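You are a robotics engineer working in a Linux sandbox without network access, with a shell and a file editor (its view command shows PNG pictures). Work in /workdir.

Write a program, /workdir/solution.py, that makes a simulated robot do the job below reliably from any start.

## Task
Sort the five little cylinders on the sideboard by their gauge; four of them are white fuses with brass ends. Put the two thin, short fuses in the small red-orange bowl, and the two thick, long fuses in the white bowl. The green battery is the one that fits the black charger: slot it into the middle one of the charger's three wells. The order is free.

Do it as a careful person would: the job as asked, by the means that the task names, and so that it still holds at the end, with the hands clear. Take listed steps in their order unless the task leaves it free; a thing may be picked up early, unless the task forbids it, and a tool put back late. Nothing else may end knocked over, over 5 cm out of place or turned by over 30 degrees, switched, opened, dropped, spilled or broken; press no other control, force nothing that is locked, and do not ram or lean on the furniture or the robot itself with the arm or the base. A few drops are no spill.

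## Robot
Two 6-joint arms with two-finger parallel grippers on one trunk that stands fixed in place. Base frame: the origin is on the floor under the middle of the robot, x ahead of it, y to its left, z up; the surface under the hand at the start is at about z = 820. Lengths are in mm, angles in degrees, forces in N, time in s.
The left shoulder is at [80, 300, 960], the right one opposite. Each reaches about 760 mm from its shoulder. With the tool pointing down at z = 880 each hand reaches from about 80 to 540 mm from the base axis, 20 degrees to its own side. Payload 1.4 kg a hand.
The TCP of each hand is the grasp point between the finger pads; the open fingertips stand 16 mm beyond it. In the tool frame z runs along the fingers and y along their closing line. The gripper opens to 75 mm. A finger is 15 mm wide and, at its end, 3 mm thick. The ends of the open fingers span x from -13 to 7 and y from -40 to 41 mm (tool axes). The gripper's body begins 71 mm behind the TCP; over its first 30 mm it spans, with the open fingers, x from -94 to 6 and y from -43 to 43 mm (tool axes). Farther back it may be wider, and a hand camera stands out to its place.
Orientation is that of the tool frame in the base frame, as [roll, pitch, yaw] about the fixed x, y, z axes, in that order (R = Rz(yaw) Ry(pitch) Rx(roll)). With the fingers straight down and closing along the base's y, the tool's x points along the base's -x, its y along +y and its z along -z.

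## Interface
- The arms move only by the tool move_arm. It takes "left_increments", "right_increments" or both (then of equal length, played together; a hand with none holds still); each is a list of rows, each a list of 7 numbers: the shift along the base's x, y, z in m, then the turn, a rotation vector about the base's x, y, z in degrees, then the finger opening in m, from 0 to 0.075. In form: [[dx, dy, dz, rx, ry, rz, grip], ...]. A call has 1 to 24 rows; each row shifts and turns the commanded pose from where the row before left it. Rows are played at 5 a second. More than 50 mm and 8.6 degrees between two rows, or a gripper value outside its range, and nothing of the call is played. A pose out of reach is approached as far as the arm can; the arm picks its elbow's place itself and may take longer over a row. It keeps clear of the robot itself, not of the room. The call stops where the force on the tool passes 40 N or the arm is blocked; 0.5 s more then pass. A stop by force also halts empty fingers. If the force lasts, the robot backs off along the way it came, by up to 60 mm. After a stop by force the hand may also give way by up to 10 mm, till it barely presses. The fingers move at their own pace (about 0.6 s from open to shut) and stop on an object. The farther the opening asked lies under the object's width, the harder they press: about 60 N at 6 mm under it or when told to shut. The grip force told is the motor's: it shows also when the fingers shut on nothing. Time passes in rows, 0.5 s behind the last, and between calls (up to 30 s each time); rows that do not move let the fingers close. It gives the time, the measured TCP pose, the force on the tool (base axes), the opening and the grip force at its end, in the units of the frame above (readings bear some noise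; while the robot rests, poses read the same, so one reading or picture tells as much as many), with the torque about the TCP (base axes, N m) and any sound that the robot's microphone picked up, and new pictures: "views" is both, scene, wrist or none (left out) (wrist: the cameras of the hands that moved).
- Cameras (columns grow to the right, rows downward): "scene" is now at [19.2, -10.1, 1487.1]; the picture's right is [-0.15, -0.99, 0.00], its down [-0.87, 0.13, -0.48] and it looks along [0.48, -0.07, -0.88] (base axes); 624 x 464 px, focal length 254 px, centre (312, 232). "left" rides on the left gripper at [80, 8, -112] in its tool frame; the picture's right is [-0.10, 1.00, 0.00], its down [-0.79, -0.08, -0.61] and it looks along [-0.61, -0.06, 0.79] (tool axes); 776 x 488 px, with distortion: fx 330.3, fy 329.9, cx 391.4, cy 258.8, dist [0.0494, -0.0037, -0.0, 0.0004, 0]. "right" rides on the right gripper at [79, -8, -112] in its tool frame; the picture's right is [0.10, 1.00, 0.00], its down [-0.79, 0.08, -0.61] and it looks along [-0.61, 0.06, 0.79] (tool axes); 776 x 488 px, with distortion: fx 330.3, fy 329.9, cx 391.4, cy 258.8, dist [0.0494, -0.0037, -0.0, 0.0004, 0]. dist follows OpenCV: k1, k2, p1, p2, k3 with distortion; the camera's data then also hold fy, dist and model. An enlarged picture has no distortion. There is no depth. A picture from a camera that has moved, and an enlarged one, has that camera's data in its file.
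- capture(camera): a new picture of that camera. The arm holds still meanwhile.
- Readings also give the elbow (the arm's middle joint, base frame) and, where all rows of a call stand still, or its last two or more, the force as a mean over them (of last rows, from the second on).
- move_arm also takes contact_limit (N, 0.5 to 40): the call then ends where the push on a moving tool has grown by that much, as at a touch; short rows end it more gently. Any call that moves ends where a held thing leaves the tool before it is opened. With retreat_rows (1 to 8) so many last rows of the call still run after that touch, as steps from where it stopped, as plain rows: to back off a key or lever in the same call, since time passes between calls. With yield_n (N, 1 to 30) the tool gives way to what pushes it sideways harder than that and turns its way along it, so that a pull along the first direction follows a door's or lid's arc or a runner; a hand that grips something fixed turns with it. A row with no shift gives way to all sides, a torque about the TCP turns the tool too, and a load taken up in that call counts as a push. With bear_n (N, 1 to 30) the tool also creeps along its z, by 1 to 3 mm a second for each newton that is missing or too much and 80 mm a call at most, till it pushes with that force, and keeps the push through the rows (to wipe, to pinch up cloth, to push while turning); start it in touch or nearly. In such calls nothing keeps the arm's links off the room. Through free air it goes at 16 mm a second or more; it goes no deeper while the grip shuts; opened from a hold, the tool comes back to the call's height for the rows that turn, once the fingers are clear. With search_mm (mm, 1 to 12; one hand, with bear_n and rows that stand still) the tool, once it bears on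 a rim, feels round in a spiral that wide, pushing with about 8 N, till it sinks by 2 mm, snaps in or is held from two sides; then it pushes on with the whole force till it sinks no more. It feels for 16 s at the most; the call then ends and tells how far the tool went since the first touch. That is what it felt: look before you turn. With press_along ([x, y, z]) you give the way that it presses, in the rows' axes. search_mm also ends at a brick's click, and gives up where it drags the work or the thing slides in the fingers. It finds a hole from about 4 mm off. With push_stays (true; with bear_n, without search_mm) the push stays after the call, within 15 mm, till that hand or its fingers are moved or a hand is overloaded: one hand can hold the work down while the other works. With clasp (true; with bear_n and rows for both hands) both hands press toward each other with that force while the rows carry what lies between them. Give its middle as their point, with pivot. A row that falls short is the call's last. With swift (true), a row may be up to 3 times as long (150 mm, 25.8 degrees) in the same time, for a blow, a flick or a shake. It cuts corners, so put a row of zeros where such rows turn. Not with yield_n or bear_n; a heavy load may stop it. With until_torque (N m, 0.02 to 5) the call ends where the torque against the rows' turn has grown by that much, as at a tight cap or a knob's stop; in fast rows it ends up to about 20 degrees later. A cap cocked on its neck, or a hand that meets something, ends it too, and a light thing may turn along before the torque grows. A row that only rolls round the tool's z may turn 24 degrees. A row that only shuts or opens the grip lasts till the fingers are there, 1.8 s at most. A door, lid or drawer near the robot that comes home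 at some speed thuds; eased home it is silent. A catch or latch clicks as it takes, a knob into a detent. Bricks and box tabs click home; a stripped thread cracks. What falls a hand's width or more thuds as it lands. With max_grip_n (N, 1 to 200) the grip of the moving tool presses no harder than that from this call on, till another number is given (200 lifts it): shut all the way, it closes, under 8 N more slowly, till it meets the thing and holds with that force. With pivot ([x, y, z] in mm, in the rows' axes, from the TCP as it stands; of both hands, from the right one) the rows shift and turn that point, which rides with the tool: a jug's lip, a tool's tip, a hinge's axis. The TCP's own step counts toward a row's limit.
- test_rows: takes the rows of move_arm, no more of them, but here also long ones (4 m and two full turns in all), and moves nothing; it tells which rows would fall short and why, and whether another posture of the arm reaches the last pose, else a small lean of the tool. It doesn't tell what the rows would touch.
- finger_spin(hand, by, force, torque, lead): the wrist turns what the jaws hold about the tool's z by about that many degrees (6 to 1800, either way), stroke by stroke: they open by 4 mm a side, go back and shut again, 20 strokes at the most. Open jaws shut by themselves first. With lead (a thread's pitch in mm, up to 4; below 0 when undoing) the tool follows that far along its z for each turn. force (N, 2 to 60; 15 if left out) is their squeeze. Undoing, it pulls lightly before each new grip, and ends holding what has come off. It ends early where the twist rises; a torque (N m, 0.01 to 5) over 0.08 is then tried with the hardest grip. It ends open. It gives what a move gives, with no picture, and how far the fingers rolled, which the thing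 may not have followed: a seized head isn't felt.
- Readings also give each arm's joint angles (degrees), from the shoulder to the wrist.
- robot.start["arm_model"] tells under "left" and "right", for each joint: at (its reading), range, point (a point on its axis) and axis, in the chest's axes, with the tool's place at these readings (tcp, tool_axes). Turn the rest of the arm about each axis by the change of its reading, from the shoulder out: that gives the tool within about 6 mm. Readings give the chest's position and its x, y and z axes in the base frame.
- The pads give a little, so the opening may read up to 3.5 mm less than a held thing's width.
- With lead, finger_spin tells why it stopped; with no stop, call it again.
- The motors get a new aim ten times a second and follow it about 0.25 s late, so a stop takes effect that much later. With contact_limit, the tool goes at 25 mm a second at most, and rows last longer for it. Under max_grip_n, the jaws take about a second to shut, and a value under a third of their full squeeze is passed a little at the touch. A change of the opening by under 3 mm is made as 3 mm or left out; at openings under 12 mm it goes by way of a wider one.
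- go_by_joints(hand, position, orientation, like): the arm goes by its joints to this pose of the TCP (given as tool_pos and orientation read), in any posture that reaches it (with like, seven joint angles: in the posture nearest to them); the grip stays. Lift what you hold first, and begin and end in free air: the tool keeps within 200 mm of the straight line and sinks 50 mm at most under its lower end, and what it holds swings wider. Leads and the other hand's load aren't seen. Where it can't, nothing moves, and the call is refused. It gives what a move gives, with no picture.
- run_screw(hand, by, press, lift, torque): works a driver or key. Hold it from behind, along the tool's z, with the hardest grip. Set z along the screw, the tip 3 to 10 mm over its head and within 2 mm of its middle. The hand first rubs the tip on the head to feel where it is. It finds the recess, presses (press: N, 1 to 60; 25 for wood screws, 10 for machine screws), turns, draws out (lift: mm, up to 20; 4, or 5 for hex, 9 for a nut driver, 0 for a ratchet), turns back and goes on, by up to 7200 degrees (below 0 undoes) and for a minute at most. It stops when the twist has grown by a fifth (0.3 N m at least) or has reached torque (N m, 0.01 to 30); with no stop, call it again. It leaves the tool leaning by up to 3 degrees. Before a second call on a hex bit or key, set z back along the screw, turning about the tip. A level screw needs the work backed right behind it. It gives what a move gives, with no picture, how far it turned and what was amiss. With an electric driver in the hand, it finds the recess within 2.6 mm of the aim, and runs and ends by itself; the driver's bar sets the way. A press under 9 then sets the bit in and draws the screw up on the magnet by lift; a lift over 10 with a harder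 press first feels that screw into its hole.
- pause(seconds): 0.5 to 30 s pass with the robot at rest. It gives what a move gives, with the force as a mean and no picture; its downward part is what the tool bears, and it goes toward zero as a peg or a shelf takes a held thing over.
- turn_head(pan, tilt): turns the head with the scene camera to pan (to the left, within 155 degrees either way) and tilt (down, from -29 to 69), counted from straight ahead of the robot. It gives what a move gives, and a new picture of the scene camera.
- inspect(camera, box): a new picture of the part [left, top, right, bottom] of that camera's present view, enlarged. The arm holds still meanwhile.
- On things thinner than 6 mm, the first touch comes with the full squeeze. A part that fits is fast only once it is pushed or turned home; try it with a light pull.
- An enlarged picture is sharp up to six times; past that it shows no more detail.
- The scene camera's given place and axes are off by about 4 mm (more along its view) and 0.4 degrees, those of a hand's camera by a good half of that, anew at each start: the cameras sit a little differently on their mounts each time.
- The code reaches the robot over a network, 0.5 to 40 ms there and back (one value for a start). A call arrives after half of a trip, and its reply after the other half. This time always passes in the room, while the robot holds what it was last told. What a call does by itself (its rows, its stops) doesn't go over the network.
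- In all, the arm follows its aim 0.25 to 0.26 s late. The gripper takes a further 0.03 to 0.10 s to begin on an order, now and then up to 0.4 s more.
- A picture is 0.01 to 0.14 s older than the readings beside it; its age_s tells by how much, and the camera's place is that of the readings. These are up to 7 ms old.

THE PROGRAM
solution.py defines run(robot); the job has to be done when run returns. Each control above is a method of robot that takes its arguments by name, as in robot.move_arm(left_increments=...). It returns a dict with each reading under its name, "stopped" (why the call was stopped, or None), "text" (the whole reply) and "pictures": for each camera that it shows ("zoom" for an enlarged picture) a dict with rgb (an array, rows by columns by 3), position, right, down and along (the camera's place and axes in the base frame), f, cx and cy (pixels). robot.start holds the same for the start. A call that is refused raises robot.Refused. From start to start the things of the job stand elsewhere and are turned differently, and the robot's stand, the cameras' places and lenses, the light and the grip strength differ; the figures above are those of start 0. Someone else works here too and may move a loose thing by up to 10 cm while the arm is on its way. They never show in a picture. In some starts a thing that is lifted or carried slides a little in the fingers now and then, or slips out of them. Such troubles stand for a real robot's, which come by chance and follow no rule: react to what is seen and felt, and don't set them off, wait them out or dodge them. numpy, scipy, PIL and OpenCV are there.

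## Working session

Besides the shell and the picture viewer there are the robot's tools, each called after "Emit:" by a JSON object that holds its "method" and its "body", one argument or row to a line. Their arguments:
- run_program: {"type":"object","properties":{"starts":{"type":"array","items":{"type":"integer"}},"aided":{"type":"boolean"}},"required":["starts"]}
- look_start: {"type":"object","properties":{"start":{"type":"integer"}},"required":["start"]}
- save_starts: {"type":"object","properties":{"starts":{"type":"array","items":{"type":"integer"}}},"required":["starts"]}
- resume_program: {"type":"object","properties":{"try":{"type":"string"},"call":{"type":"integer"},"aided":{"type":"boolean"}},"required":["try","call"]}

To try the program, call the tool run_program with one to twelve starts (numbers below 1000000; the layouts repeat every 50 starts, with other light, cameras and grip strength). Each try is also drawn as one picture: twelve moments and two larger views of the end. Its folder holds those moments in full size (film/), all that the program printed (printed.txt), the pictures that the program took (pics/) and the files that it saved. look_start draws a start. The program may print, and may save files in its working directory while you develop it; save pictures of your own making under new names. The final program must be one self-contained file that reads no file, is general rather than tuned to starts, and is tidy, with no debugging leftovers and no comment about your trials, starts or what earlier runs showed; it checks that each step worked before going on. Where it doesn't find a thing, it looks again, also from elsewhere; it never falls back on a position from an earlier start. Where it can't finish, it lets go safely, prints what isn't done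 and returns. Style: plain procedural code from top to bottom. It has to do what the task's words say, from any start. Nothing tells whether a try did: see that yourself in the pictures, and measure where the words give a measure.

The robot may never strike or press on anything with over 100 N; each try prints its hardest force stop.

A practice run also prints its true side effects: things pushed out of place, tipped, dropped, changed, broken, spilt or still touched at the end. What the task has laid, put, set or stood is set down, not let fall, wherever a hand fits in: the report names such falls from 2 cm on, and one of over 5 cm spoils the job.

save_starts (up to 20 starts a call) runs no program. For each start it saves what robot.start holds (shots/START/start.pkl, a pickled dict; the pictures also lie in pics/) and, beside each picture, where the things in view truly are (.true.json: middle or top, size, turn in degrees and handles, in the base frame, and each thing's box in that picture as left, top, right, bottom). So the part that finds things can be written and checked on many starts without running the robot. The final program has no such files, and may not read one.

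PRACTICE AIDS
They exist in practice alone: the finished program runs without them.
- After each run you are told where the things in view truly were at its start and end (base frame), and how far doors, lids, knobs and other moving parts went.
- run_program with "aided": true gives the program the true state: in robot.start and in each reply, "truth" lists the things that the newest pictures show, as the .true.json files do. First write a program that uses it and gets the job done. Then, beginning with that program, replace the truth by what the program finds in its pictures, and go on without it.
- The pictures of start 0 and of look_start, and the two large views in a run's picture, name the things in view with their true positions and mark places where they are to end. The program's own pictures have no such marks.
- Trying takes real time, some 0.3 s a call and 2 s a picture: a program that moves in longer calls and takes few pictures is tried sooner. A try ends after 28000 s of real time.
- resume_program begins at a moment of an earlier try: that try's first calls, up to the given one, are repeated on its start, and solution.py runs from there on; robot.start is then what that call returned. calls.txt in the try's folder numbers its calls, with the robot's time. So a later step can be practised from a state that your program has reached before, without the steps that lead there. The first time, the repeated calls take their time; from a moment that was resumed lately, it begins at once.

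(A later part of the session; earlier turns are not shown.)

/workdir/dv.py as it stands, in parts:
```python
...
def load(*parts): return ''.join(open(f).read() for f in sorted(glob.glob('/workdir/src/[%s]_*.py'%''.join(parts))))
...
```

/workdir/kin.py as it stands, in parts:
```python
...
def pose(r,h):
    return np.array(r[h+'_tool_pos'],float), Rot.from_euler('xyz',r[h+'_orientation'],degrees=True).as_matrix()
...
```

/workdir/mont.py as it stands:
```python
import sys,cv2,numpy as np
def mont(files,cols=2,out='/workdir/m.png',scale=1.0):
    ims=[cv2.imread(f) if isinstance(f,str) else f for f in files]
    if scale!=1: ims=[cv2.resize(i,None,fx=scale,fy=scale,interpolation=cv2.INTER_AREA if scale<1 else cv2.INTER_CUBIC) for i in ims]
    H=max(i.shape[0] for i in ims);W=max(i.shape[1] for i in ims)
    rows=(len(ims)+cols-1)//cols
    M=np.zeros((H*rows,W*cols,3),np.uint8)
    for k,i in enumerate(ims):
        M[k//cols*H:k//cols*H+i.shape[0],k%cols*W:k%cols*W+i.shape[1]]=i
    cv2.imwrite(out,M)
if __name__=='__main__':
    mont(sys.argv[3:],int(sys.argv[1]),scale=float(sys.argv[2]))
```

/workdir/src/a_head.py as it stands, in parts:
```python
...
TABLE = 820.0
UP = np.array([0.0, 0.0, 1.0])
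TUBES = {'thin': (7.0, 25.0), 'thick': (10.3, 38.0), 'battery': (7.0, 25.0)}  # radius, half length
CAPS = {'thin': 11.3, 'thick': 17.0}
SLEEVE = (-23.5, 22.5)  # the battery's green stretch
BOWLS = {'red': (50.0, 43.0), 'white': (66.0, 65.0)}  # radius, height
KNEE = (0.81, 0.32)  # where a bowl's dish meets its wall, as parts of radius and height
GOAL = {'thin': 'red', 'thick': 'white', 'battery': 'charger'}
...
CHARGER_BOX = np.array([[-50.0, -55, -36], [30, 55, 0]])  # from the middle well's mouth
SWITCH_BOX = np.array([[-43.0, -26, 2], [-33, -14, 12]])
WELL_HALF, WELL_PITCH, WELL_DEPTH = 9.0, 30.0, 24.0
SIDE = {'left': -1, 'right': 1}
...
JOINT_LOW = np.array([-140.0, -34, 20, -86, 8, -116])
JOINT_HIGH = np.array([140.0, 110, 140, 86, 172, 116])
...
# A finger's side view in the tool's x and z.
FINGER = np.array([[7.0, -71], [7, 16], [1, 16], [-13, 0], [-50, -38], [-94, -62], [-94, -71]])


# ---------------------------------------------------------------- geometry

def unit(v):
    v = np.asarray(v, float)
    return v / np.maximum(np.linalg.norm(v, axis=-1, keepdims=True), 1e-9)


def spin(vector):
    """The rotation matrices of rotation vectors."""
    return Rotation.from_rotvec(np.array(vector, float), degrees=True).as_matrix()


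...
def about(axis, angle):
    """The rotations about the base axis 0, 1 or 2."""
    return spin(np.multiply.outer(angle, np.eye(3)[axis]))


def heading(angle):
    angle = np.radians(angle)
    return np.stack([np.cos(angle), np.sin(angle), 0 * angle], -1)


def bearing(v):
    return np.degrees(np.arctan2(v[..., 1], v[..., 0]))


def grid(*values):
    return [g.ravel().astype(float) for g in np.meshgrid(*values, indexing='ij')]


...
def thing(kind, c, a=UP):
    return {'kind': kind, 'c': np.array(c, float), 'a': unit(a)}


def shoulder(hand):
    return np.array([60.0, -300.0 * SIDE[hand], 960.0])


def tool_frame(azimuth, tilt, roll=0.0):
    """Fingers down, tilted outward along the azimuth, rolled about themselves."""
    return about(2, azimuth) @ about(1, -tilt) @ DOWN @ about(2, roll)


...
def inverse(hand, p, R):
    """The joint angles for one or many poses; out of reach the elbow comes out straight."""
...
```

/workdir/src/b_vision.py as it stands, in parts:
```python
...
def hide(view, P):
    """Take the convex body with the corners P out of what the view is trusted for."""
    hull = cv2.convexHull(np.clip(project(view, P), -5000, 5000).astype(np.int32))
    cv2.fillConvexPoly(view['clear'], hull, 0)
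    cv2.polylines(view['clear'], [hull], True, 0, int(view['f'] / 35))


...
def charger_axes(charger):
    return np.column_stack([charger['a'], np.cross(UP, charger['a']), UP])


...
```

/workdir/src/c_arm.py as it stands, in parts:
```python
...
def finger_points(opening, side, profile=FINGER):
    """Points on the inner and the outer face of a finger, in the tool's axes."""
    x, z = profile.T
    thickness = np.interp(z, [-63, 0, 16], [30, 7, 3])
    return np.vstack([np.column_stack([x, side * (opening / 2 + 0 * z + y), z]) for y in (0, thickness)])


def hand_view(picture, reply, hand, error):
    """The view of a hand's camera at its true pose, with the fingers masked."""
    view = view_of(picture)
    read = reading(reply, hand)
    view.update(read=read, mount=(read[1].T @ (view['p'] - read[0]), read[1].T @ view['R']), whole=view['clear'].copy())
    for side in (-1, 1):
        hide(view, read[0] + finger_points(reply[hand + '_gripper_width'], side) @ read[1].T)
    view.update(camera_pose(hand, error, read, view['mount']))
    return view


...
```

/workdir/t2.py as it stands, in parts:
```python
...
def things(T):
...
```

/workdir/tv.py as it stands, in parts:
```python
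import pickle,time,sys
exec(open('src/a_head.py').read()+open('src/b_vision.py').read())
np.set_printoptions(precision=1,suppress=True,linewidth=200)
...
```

View /workdir/m.png

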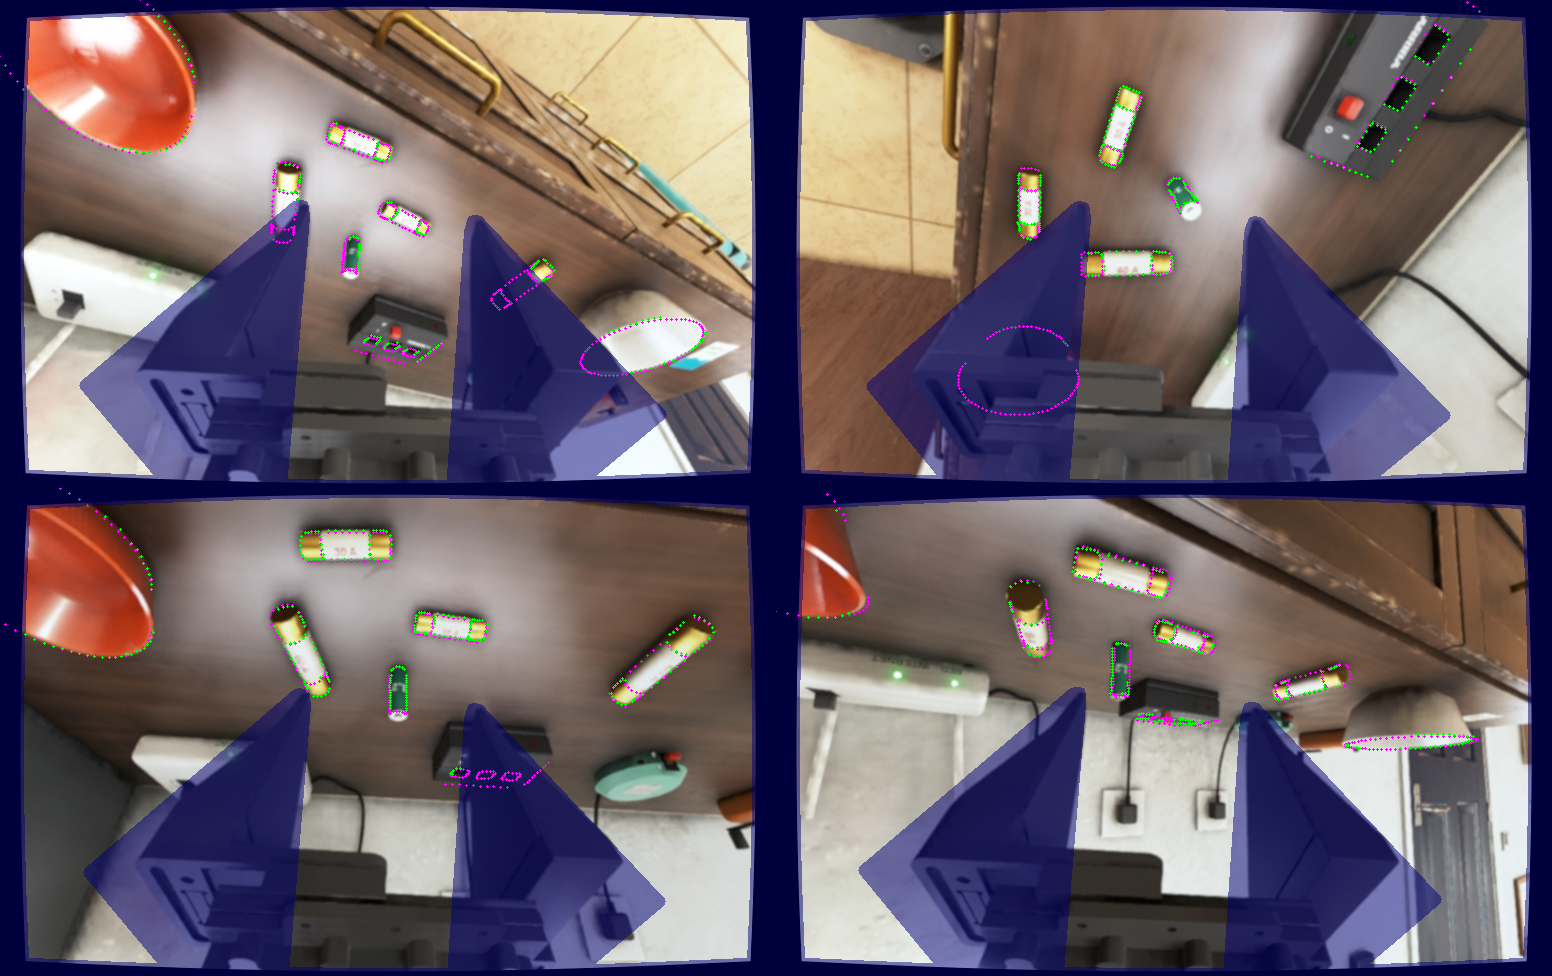

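```bash
cd /workdir/src && python3 - <<'E'
s=open('a_head.py').read()
s=s.replace("{'thin': 11.3, 'thick': 17.0}","{'thin': 11.5, 'thick': 17.5}").replace("(-23.5, 22.5)","(-23.3, 22.0)").replace("(10.3, 38.0)","(10.25, 38.0)")
s=s.replace("""[-94, -62], [-94, -71]])""","""[-94, -62], [-94, -71]])
PALM = np.array([[-94.0, -43, -101], [6, 43, -71]])
CAMERA_BOX = np.array([[76.0, -21, -138], [102, 21, -112]])
CARRY_HEIGHT = TABLE + 85""")
open('a_head.py','w').write(s)
s=open('c_arm.py').read()
s=s.replace("[30, 7, 3]","[25, 7, 3]")
s=s.replace("""    for side in (-1, 1):
        hide(view, read[0] + finger_points(reply[hand + '_gripper_width'], side) @ read[1].T)
""","""    opening = reply[hand + '_gripper_width']
    for part in (finger_points(opening, -1), finger_points(opening, 1), np.column_stack(grid(*PALM.T))):
        hide(view, read[0] + part @ read[1].T)
""")
open('c_arm.py','w').write(s)
E
cat > d_plan.py <<'E'

# ---------------------------------------------------------------- planning

def box_distance(excess):
    return np.linalg.norm(np.maximum(excess, 0), axis=-1) + np.minimum(excess.max(-1), 0)


def distance(P, t):
    """How far the points P are from a thing, below zero within it."""
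    d = P - t['c']
    if t['kind'] in TUBES:
        radius, half = TUBES[t['kind']]
        along = d @ t['a']
        across = np.linalg.norm(d - along[..., None] * t['a'], axis=-1)
        return box_distance(np.stack([across - radius, np.abs(along) - half], -1))
    if t['kind'] in BOWLS:
        radius, height = BOWLS[t['kind']]
        r, z = np.hypot(d[..., 0], d[..., 1]), d[..., 2]
        inside = np.array([[0, 4], [0.45 * radius, 4], [KNEE[0] * radius - 2.5, KNEE[1] * height + 1.5],
                           [radius - 3, height]])
        hollow = np.min([(z - z0) * dr - (r - r0) * dz
                         for (r0, z0), (dr, dz) in zip(inside, unit(np.diff(inside, axis=0)))], 0)
        over = np.hypot(z - height, np.maximum(np.abs(r - radius + 1.5) - 1.5, 0))
        return np.where(z > height, over, np.maximum(hollow, r - radius))
    d = d @ charger_axes(t)
    body, switch = (box_distance(np.maximum(low - d, d - high)) for low, high in (CHARGER_BOX, SWITCH_BOX))
    return np.minimum(body, switch - 3)


def gripper_points(opening):
    corners = np.vstack([FINGER, FINGER[:1]])
    profile = np.vstack([np.linspace(a, b, int(np.linalg.norm(b - a) / 7) + 1, endpoint=False)
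                         for a, b in zip(corners, corners[1:])])
    bracket = np.vstack([np.linspace([8, y, -90], [76, y, -120], 8) for y in (-20, 0, 20)])
    boxes = [np.column_stack(grid(*np.linspace(low, high, n).T)) for (low, high), n in ((PALM, 3), (CAMERA_BOX, 2))]
    return np.vstack([finger_points(opening, -1, profile), finger_points(opening, 1, profile), bracket] + boxes)


def surface_points(t):
    radius, half = TUBES[t['kind']]
    across = unit(np.cross(t['a'], np.eye(3)[np.argmin(np.abs(t['a']))]))
    ring = spin(np.outer(np.arange(0, 360, 36), t['a'])) @ across * radius
    return (t['c'] + np.linspace(-half, half, 9)[:, None, None] * t['a'] + ring).reshape(-1, 3)


def clearance(P, things, limit=25.0):
    """For each cloud of points, its distance from the things."""
    least = np.full(P.shape[:-2], limit)
    for t in things if P.size else ():
        if distance(P.reshape(-1, 3)[::7], t).min() < limit + 40:
            least = np.minimum(least, distance(P, t).min(-1))
    return least


def gripper_clearance(p, R, opening, things):
    """For many poses, the room between the gripper and the things; the fingertips may touch the table."""
    points = gripper_points(opening)
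    P = p[:, None] + points @ R.transpose(0, 2, 1)
    room = clearance(P, things)
    room = np.minimum(room, P[:, points[:, 2] < -25, 2].min(1) - TABLE - 3)
    return np.where(P[..., 2].min(1) < TABLE + 0.5, -1, room)


def joints_for(arm, p, R):
    """What the joints have to read for a true pose."""
    return inverse(arm['hand'], p - arm['error'][6:9], R) - arm['error'][:6]


def slack(arm, p, R):
    """How many degrees the joints have to spare in a true pose, below zero out of reach."""
    q = joints_for(arm, p, R)
    spare = np.minimum(q - JOINT_LOW, JOINT_HIGH - q)
    elbow = q[..., 2] + min(arm['error'][2], 0) - JOINT_LOW[2]
    return np.minimum(spare.min(-1), 0.4 * elbow)


def tool_poses(held_c, held_a, c, a, closing):
    """The tool poses that put a cylinder, given in the tool's axes, at c along a, with the jaws along closing."""
    def axes(first, second):
        first, second = np.broadcast_arrays(first, second)
        third = unit(np.cross(first, second))
        return np.stack([first, np.cross(third, first), third], -1)

    R = axes(a, closing) @ np.swapaxes(axes(held_a, np.eye(3)[1]), -1, -2)
    return c - (R @ held_c[..., None])[..., 0], R


def level_closing(a, lean):
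    """The jaws' line for a lying cylinder whose direction a is the tool's x, leaning about it."""
    lean = np.radians(lean)[..., None]
    return np.cross(a, UP) * np.cos(lean) + UP * np.sin(lean)


def in_tool(t, p, R):
    return dict(t, c=(t['c'] - p) @ R, a=t['a'] @ R)


def in_base(t, p, R):
    return dict(t, c=p + R @ t['c'], a=R @ t['a'])


def standing(t):
    return abs(t['a'][2]) > 0.7


def ranked(arm, p, R, opening, things, cost, least_room):
    """The poses that the arm reaches with room to spare, the best first: (index, cost)."""
    spare = slack(arm, p, R)
    index = np.flatnonzero(spare > 3)
    room = gripper_clearance(p[index], R[index], opening, things)
    cost = cost[index] + 0.12 * np.maximum(9 - room, 0) ** 2 + 0.06 * np.maximum(10 - spare[index], 0) ** 2
    return [(index[i], cost[i]) for i in np.argsort(cost) if room[i] > least_room]


def grasps(arm, t, things):
    """The ways in which an arm can take a cylinder, the best first."""
    radius = TUBES[t['kind']][0]
    others = [u for u in things if u is not t]
    outward = bearing(t['c'] - shoulder(arm['hand']))
    found = []
    for gap, price in ((11, 0), (6, 2), (3.5, 6)):
        opening = 2 * (radius + gap)
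        if standing(t):
            tilt, swing = grid(range(25, 61, 5), range(-60, 61, 15))
            R = tool_frame(outward + swing, tilt)
            p = t['c'] + 16 * UP - R @ [0, 0, 4]
            cost, key = 0.03 * np.abs(swing), tilt
            directions = np.tile(UP, (len(p), 1))
        else:
            flip, pitch, lean, offset = grid((-1, 1), range(-30, 56, 5), range(-20, 21, 5), (-16, -8, 0, 8, 16))
            directions = flip[:, None] * t['a']
            pitched = np.stack([np.cos(np.radians(pitch)), 0 * pitch, -np.sin(np.radians(pitch))], -1)
            p, R = tool_poses(np.array([0.5, 0, 8.5]), pitched, t['c'] + offset[:, None] * directions,
                              directions, level_closing(directions, lean))
            tips = np.vstack([finger_points(opening, side, FINGER[1:3]) for side in (-1, 1)])
            raised = np.cross(directions, R[..., 1]) * -1
            lowest = p[:, 2] + (tips @ R[:, 2].T).min(0)
            p = p + raised * ((t['c'][2] - radius + 1.5 - lowest) / raised[:, 2])[:, None]
            grip = -np.einsum('nij,kj,ni->nk', R, tips, raised).min(1) - np.sum((p - t['c']) * raised, 1)
            cost = (0.04 * np.abs(pitch - 10) + 0.08 * np.abs(lean) + 0.15 * np.abs(offset)
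                    + np.maximum(5.5 - grip, 0) ** 2 + 100 * (grip < 2) + 100 * (np.abs(offset) > 1.2 * radius))
            key = pitch
            if t['kind'] == 'battery':
                upright = (pitch == -30) & (flip == -1) & (offset == -16) & (grip >= 2)
                cost, key = cost - 100 * upright, key - 100 * upright
        keep = np.flatnonzero(cost < 50)
        for i, total in ranked(arm, p[keep], R[keep], opening, others, cost[keep] + price, 1.5):
            i = keep[i]
            held = in_tool(dict(t, a=t['a'] if t['kind'] == 'battery' else directions[i]), p[i], R[i])
            found.append({'hand': arm['hand'], 'thing': t, 'p': p[i], 'R': R[i], 'opening': opening,
                          'held': held, 'cost': total, 'key': key[i]})
    best = {}
    for grasp in sorted(found, key=lambda g: g['cost']):
        best.setdefault(grasp['key'], grasp)
    return list(best.values())


def release_opening(held):
    return 2 * TUBES[held['kind']][0] + 8


def best_put(arm, held, c, a, closing, things, cost, least_room=1.5):
    p, R = tool_poses(held['c'], held['a'], c, a, closing)
    for i, total in ranked(arm, p, R, release_opening(held), things, cost, least_room):
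        return {'p': p[i], 'R': R[i], 'cost': total, 'thing': in_base(held, p[i], R[i])}
    return None


def put_in_bowl(arm, held, bowl, things):
    """The pose that holds a fuse lowest in a bowl, beside what lies there."""
    radius = TUBES[held['kind']][0]
    outward = bearing(bowl['c'] - shoulder(arm['hand']))
    inside = [t for t in things if t['kind'] in TUBES and within(t, bowl)]
    turns = list(range(-105, 106, 15)) + [(bearing(t['a']) - outward + 90) % 180 - 90 for t in inside]
    turn, aside = grid(turns, np.arange(-4, 4.1) * 0.65 * radius if inside else np.array([-1, 0, 1]) * radius)
    a = -heading(outward + turn)
    c = bowl['c'] + np.cross(UP, a) * aside[:, None] + (radius + 4) * UP
    body = surface_points(thing(held['kind'], np.zeros(3), [1, 0, 0])) @ about(2, bearing(a)).transpose(0, 2, 1)
    for _ in range(12):
        c[:, 2] += np.maximum(2 - clearance(c[:, None] + body, [bowl] + inside), 0)
    i, lean, extra = grid(range(len(c)), range(-30, 31, 10), (0, 4, 9))
    i = i.astype(int)
    cost = 0.35 * (c[i, 2] + extra - c[:, 2].min()) + 0.02 * np.abs(turn[i]) + 0.04 * np.abs(lean)
    keep = cost < 12
    i = i[keep]
    return best_put(arm, held, c[i] + extra[keep, None] * UP, a[i], level_closing(a[i], lean[keep]), things, cost[keep])


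def put_in_well(arm, held, charger, things):
    """The pose that holds the battery deep in the middle well."""
    swing, short = grid(range(-40, 41, 5), (1, 3, 5, 7, 9))
    azimuth = bearing(charger['c'] - shoulder(arm['hand'])) + swing
    c = charger['c'] + (25 - WELL_DEPTH + short)[:, None] * UP
    p, R = tool_poses(held['c'], held['a'], c, UP, heading(azimuth + 90))
    lifted = slack(arm, p + (WELL_DEPTH + 8 - short)[:, None] * UP, R)
    cost = 0.04 * np.abs(swing) + 1.2 * short + 0.06 * np.maximum(10 - lifted, 0) ** 2
    keep = lifted > 2
    return best_put(arm, held, c[keep], UP, heading(azimuth[keep] + 90), things, cost[keep])


def put_in_goal(arm, held, things):
    goal = first(things, GOAL[held['kind']])
    if goal is None:
        return None
    if held['kind'] != 'battery':
        return put_in_bowl(arm, held, goal, things)
    return put_in_well(arm, held, goal, things) if holds_upright(held) else None


def holds_upright(held):
    """Whether the battery is held so that the hand can stand it on its minus end."""
    return held['kind'] == 'battery' and held['a'][0] < -0.3 and held['a'][2] < -0.35 and held['c'] @ held['a'] < -8


def put_on_table(arm, held, spot, yaw, things):
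    """The pose that sets a cylinder down on the table: standing if it is held so, else lying along yaw."""
    if holds_upright(held):
        swing, = grid(range(-45, 46, 15))
        closing = heading(bearing(spot - shoulder(arm['hand'])) + swing + 90)
        return best_put(arm, held, spot + 26 * UP, UP, closing, things, 0.03 * np.abs(swing), 4)
    flip, lean, extra = grid((-1, 1), range(-15, 16, 5), (1, 3))
    a = flip[:, None] * heading(yaw)
    c = spot + (TUBES[held['kind']][0] + extra)[:, None] * UP
    closing = level_closing(a * np.sign(held['a'][0]), lean)
    return best_put(arm, held, c, a, closing, things, 0.08 * np.abs(lean) + 0.3 * extra, 4)


def first(things, kind):
    return next((t for t in things if t['kind'] == kind), None)


def within(t, goal):
    reach = BOWLS[goal['kind']][0] - 8 if goal['kind'] in BOWLS else 7
    return np.linalg.norm((t['c'] - goal['c'])[:2]) < reach


def direct_plan(arms, t, things):
    """The best grasp by which one arm takes a cylinder to its goal."""
    best = None
    goal = first(things, GOAL[t['kind']])
    others = [u for u in things if u is not t]
    for arm in arms:
        if np.linalg.norm((goal['c'] - shoulder(arm['hand']))[:2]) > 730:
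            continue
        for grasp in grasps(arm, t, things):
            if best and grasp['cost'] + best['put_cost'] * 0.5 > best['cost']:
                break
            put = put_in_goal(arm, grasp['held'], others)
            if put and (best is None or grasp['cost'] + put['cost'] < best['cost']):
                best = dict(grasp, cost=grasp['cost'] + put['cost'], put_cost=put['cost'], relay=None)
    return best


def relay_plan(arms, t, things, spots):
    """The best grasp by which a cylinder gets to a free spot from where it can be taken to its goal."""
    others = [u for u in things if u is not t]
    goal = first(things, GOAL[t['kind']])
    offers = sorted((g for arm in arms for g in grasps(arm, t, things)), key=lambda g: g['cost'])[:6]
    nearer = min(arms, key=lambda arm: np.linalg.norm(goal['c'] - shoulder(arm['hand'])))
    plans = []
    for spot in spots[:4]:
        outward = bearing(spot - shoulder(nearer['hand']))
        for turn in (0,) if standing(t) else (90, 60, -60) if t['kind'] == 'battery' else (0, 30, -30, 60, -60, 90):
            options = []
            for grasp in offers:
                arm = next(arm for arm in arms if arm['hand'] == grasp['hand'])
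                put = put_on_table(arm, grasp['held'], spot, outward + turn, others)
                if put:
                    options.append((grasp['cost'] + put['cost'], grasp, put['thing']))
            if options:
                cost, grasp, laid = min(options, key=lambda option: option[0])
                onward = direct_plan(arms, laid, others + [laid])
                if onward:
                    plans.append(dict(grasp, cost=cost + onward['cost'] + 4, relay=(spot, outward + turn)))
        if plans:
            break
    return min(plans, key=lambda plan: plan['cost'], default=None)

E
cd /workdir && cat > lay.py <<'E'
from dv import *
def from_truth(T):
    out=[]
    for t in T:
        n=t['name'];c=np.array(t.get('centre',t.get('top')),float)
        if 'fuse' in n:
            k='thin' if '30' in n else 'thick';c[2]=820+TUBES[k][0];out.append(thing(k,c,heading(t['yaw']+90.)))
        elif n=='rechargeable battery': out.append(thing('battery',c))
        elif 'bowl' in n: c[2]=820;out.append(thing('red' if 'salsa' in n else 'white',c))
        elif 'well' in n: c[2]=856;out.append(thing('charger',c,[1,0,0]))
    return out
def layout(s):
    T={}
    for c in ['scene','left','right']:
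        for t in json.load(open(f'shots/{s}/pics/000_{c}.true.json'))['things']: T[(t['name'],tuple(t.get('centre',t.get('top'))))]=t
    return from_truth(T.values())
if __name__=='__main__':
  arms=[{'hand':h,'error':np.zeros(15)} for h in SIDE]
  for s in range(int(sys.argv[1]),int(sys.argv[2])):
    M=layout(s);t0=time.time()
    if not first(M,'red'): M.append(thing('red',[500,-330,820]))
    if not first(M,'white'): M.append(thing('white',[480,300,820]))
    W=first(M,'charger')['c'];line=[]
    for t in M:
        if t['kind'] in TUBES:
            p=direct_plan(arms,t,M)
            if p is None or p['cost']>12:
                X,Y=grid(np.arange(W[0]-195,W[0]-80,20),range(-100,101,20));S=np.c_[X,Y,0*X+820]
                room=np.min([distance(S+[0,0,10],u) for u in M if u is not t],0)
                S=S[np.argsort(-np.minimum(room,70)+0.2*np.linalg.norm(S-[430,0,820],axis=1))]
                p2=relay_plan(arms,t,M,S)
                if p is None or (p2 and p2['cost']<p['cost']): p=p2
            line.append(f"{t['kind'][:4]}:"+(f"NONE{t['c'][:2]}{bearing(t['a']):.0f}" if p is None else f"{p['hand'][0]}{'R' if p['relay'] else ''}{p['key']:.0f}/{p['cost']:.0f}"))
    print(s,W[:2],' '.join(line),'%.1fs'%(time.time()-t0),flush=True)
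E
python3 lay.py 0 15 > l0.txt 2>&1 & cd /workdir && python3 lay.py 15 30 > l1.txt 2>&1; wait; cat l0.txt l1.txt
```

```text
0 [650.  20.] thin:r10/1 thin:r10/1 thic:rR15/4 thic:l10/0 batt:r60/3 4.5s
1 [700. -30.] thin:r10/4 thin:r40/5 thic:rR35/13 thic:l15/6 batt:r60/3 1.2s
2 [650. -30.] thin:r10/1 thin:r35/2 thic:l35/1 thic:l25/1 batt:l60/3 0.8s
3 [700. -80.] thin:r25/2 thin:r45/8 thic:rR20/8 thic:l30/1 batt:r60/3 1.3s
4 [600.  20.] thin:r10/1 thin:r45/4 thic:l40/4 thic:l15/0 batt:l60/3 1.9s
5 [700.  20.] thin:r25/2 thin:r35/2 thic:NONE[ 678. -109.]124 thic:l10/0 batt:l60/3 1.0s
6 [600.  20.] thin:r25/2 thin:r10/1 thic:l40/4 thic:l10/0 batt:l60/3 1.8s
7 [650. -80.] thin:r25/2 thin:r10/1 thic:r45/5 thic:l35/1 batt:l60/3 1.3s
8 [650. -30.] thin:r10/1 thin:r0/2 thic:rR35/6 thic:l25/1 batt:r60/3 4.1s
9 [650. -30.] thin:r15/1 thin:r10/1 thic:r50/7 thic:l10/0 batt:l60/3 1.5s
10 [700.  20.] thin:r30/3 thin:lR35/7 thic:l35/1 thic:l25/1 batt:l60/3 2.3s
11 [650.  20.] thin:r10/1 thin:r20/2 thic:l35/3 thic:l15/1 batt:l60/3 2.3s
12 [650.  20.] thin:r20/2 thin:r50/7 thic:l30/7 thic:l10/0 batt:l60/3 1.3s
13 [650. -30.] thin:r10/1 thin:r10/1 thic:rR45/6 thic:l10/0 batt:l60/3 2.1s
14 [700. -30.] thin:r15/1 thin:r25/2 thic:rR30/6 thic:l10/0 batt:r60/4 1.7s
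15 [700. -80.] thin:r25/5 thin:r15/2 thic:r50/10 thic:l35/1 batt:r60/4 1.3s
16 [650. -30.] thin:r20/2 thin:r0/6 thic:rR35/6 thic:l10/0 batt:l60/3 3.3s
17 [600. -30.] thin:r10/1 thin:r10/1 thic:r50/10 thic:l10/0 batt:l60/3 1.5s
18 [650. -30.] thin:r10/1 thin:r30/2 thic:rR20/5 thic:l10/0 batt:l60/3 2.1s
19 [700.  20.] thin:r15/1 thin:r45/4 thic:l40/4 thic:l10/0 batt:l60/3 0.7s
20 [600.  20.] thin:r10/1 thin:r5/2 thic:rR10/4 thic:l10/0 batt:l60/3 3.9s
21 [600.  20.] thin:r10/1 thin:l50/6 thic:l20/1 thic:l25/1 batt:l60/3 1.6s
22 [650.  20.] thin:r10/1 thin:r50/5 thic:l35/1 thic:l10/0 batt:l60/3 1.1s
23 [650.  20.] thin:r40/3 thin:r30/2 thic:l30/1 thic:l10/2 batt:l60/3 1.0s
24 [600. -30.] thin:r10/1 thin:r10/1 thic:r35/1 thic:r35/2 batt:l55/3 2.2s
25 [600.  20.] thin:r10/1 thin:r5/1 thic:l45/11 thic:l10/0 batt:r60/3 2.0s
26 [600.  20.] thin:r10/1 thin:r35/2 thic:l15/0 thic:l10/0 batt:l60/3 1.5s
27 [700.  20.] thin:r30/2 thin:r35/4 thic:rR35/12 thic:l20/6 batt:l60/3 2.4s
28 [650. -30.] thin:r15/2 thin:r15/2 thic:l35/1 thic:l10/0 batt:l60/3 1.6s
29 [600.  20.] thin:r10/1 thin:r10/1 thic:l35/2 thic:l10/0 batt:l60/3 1.9s
```

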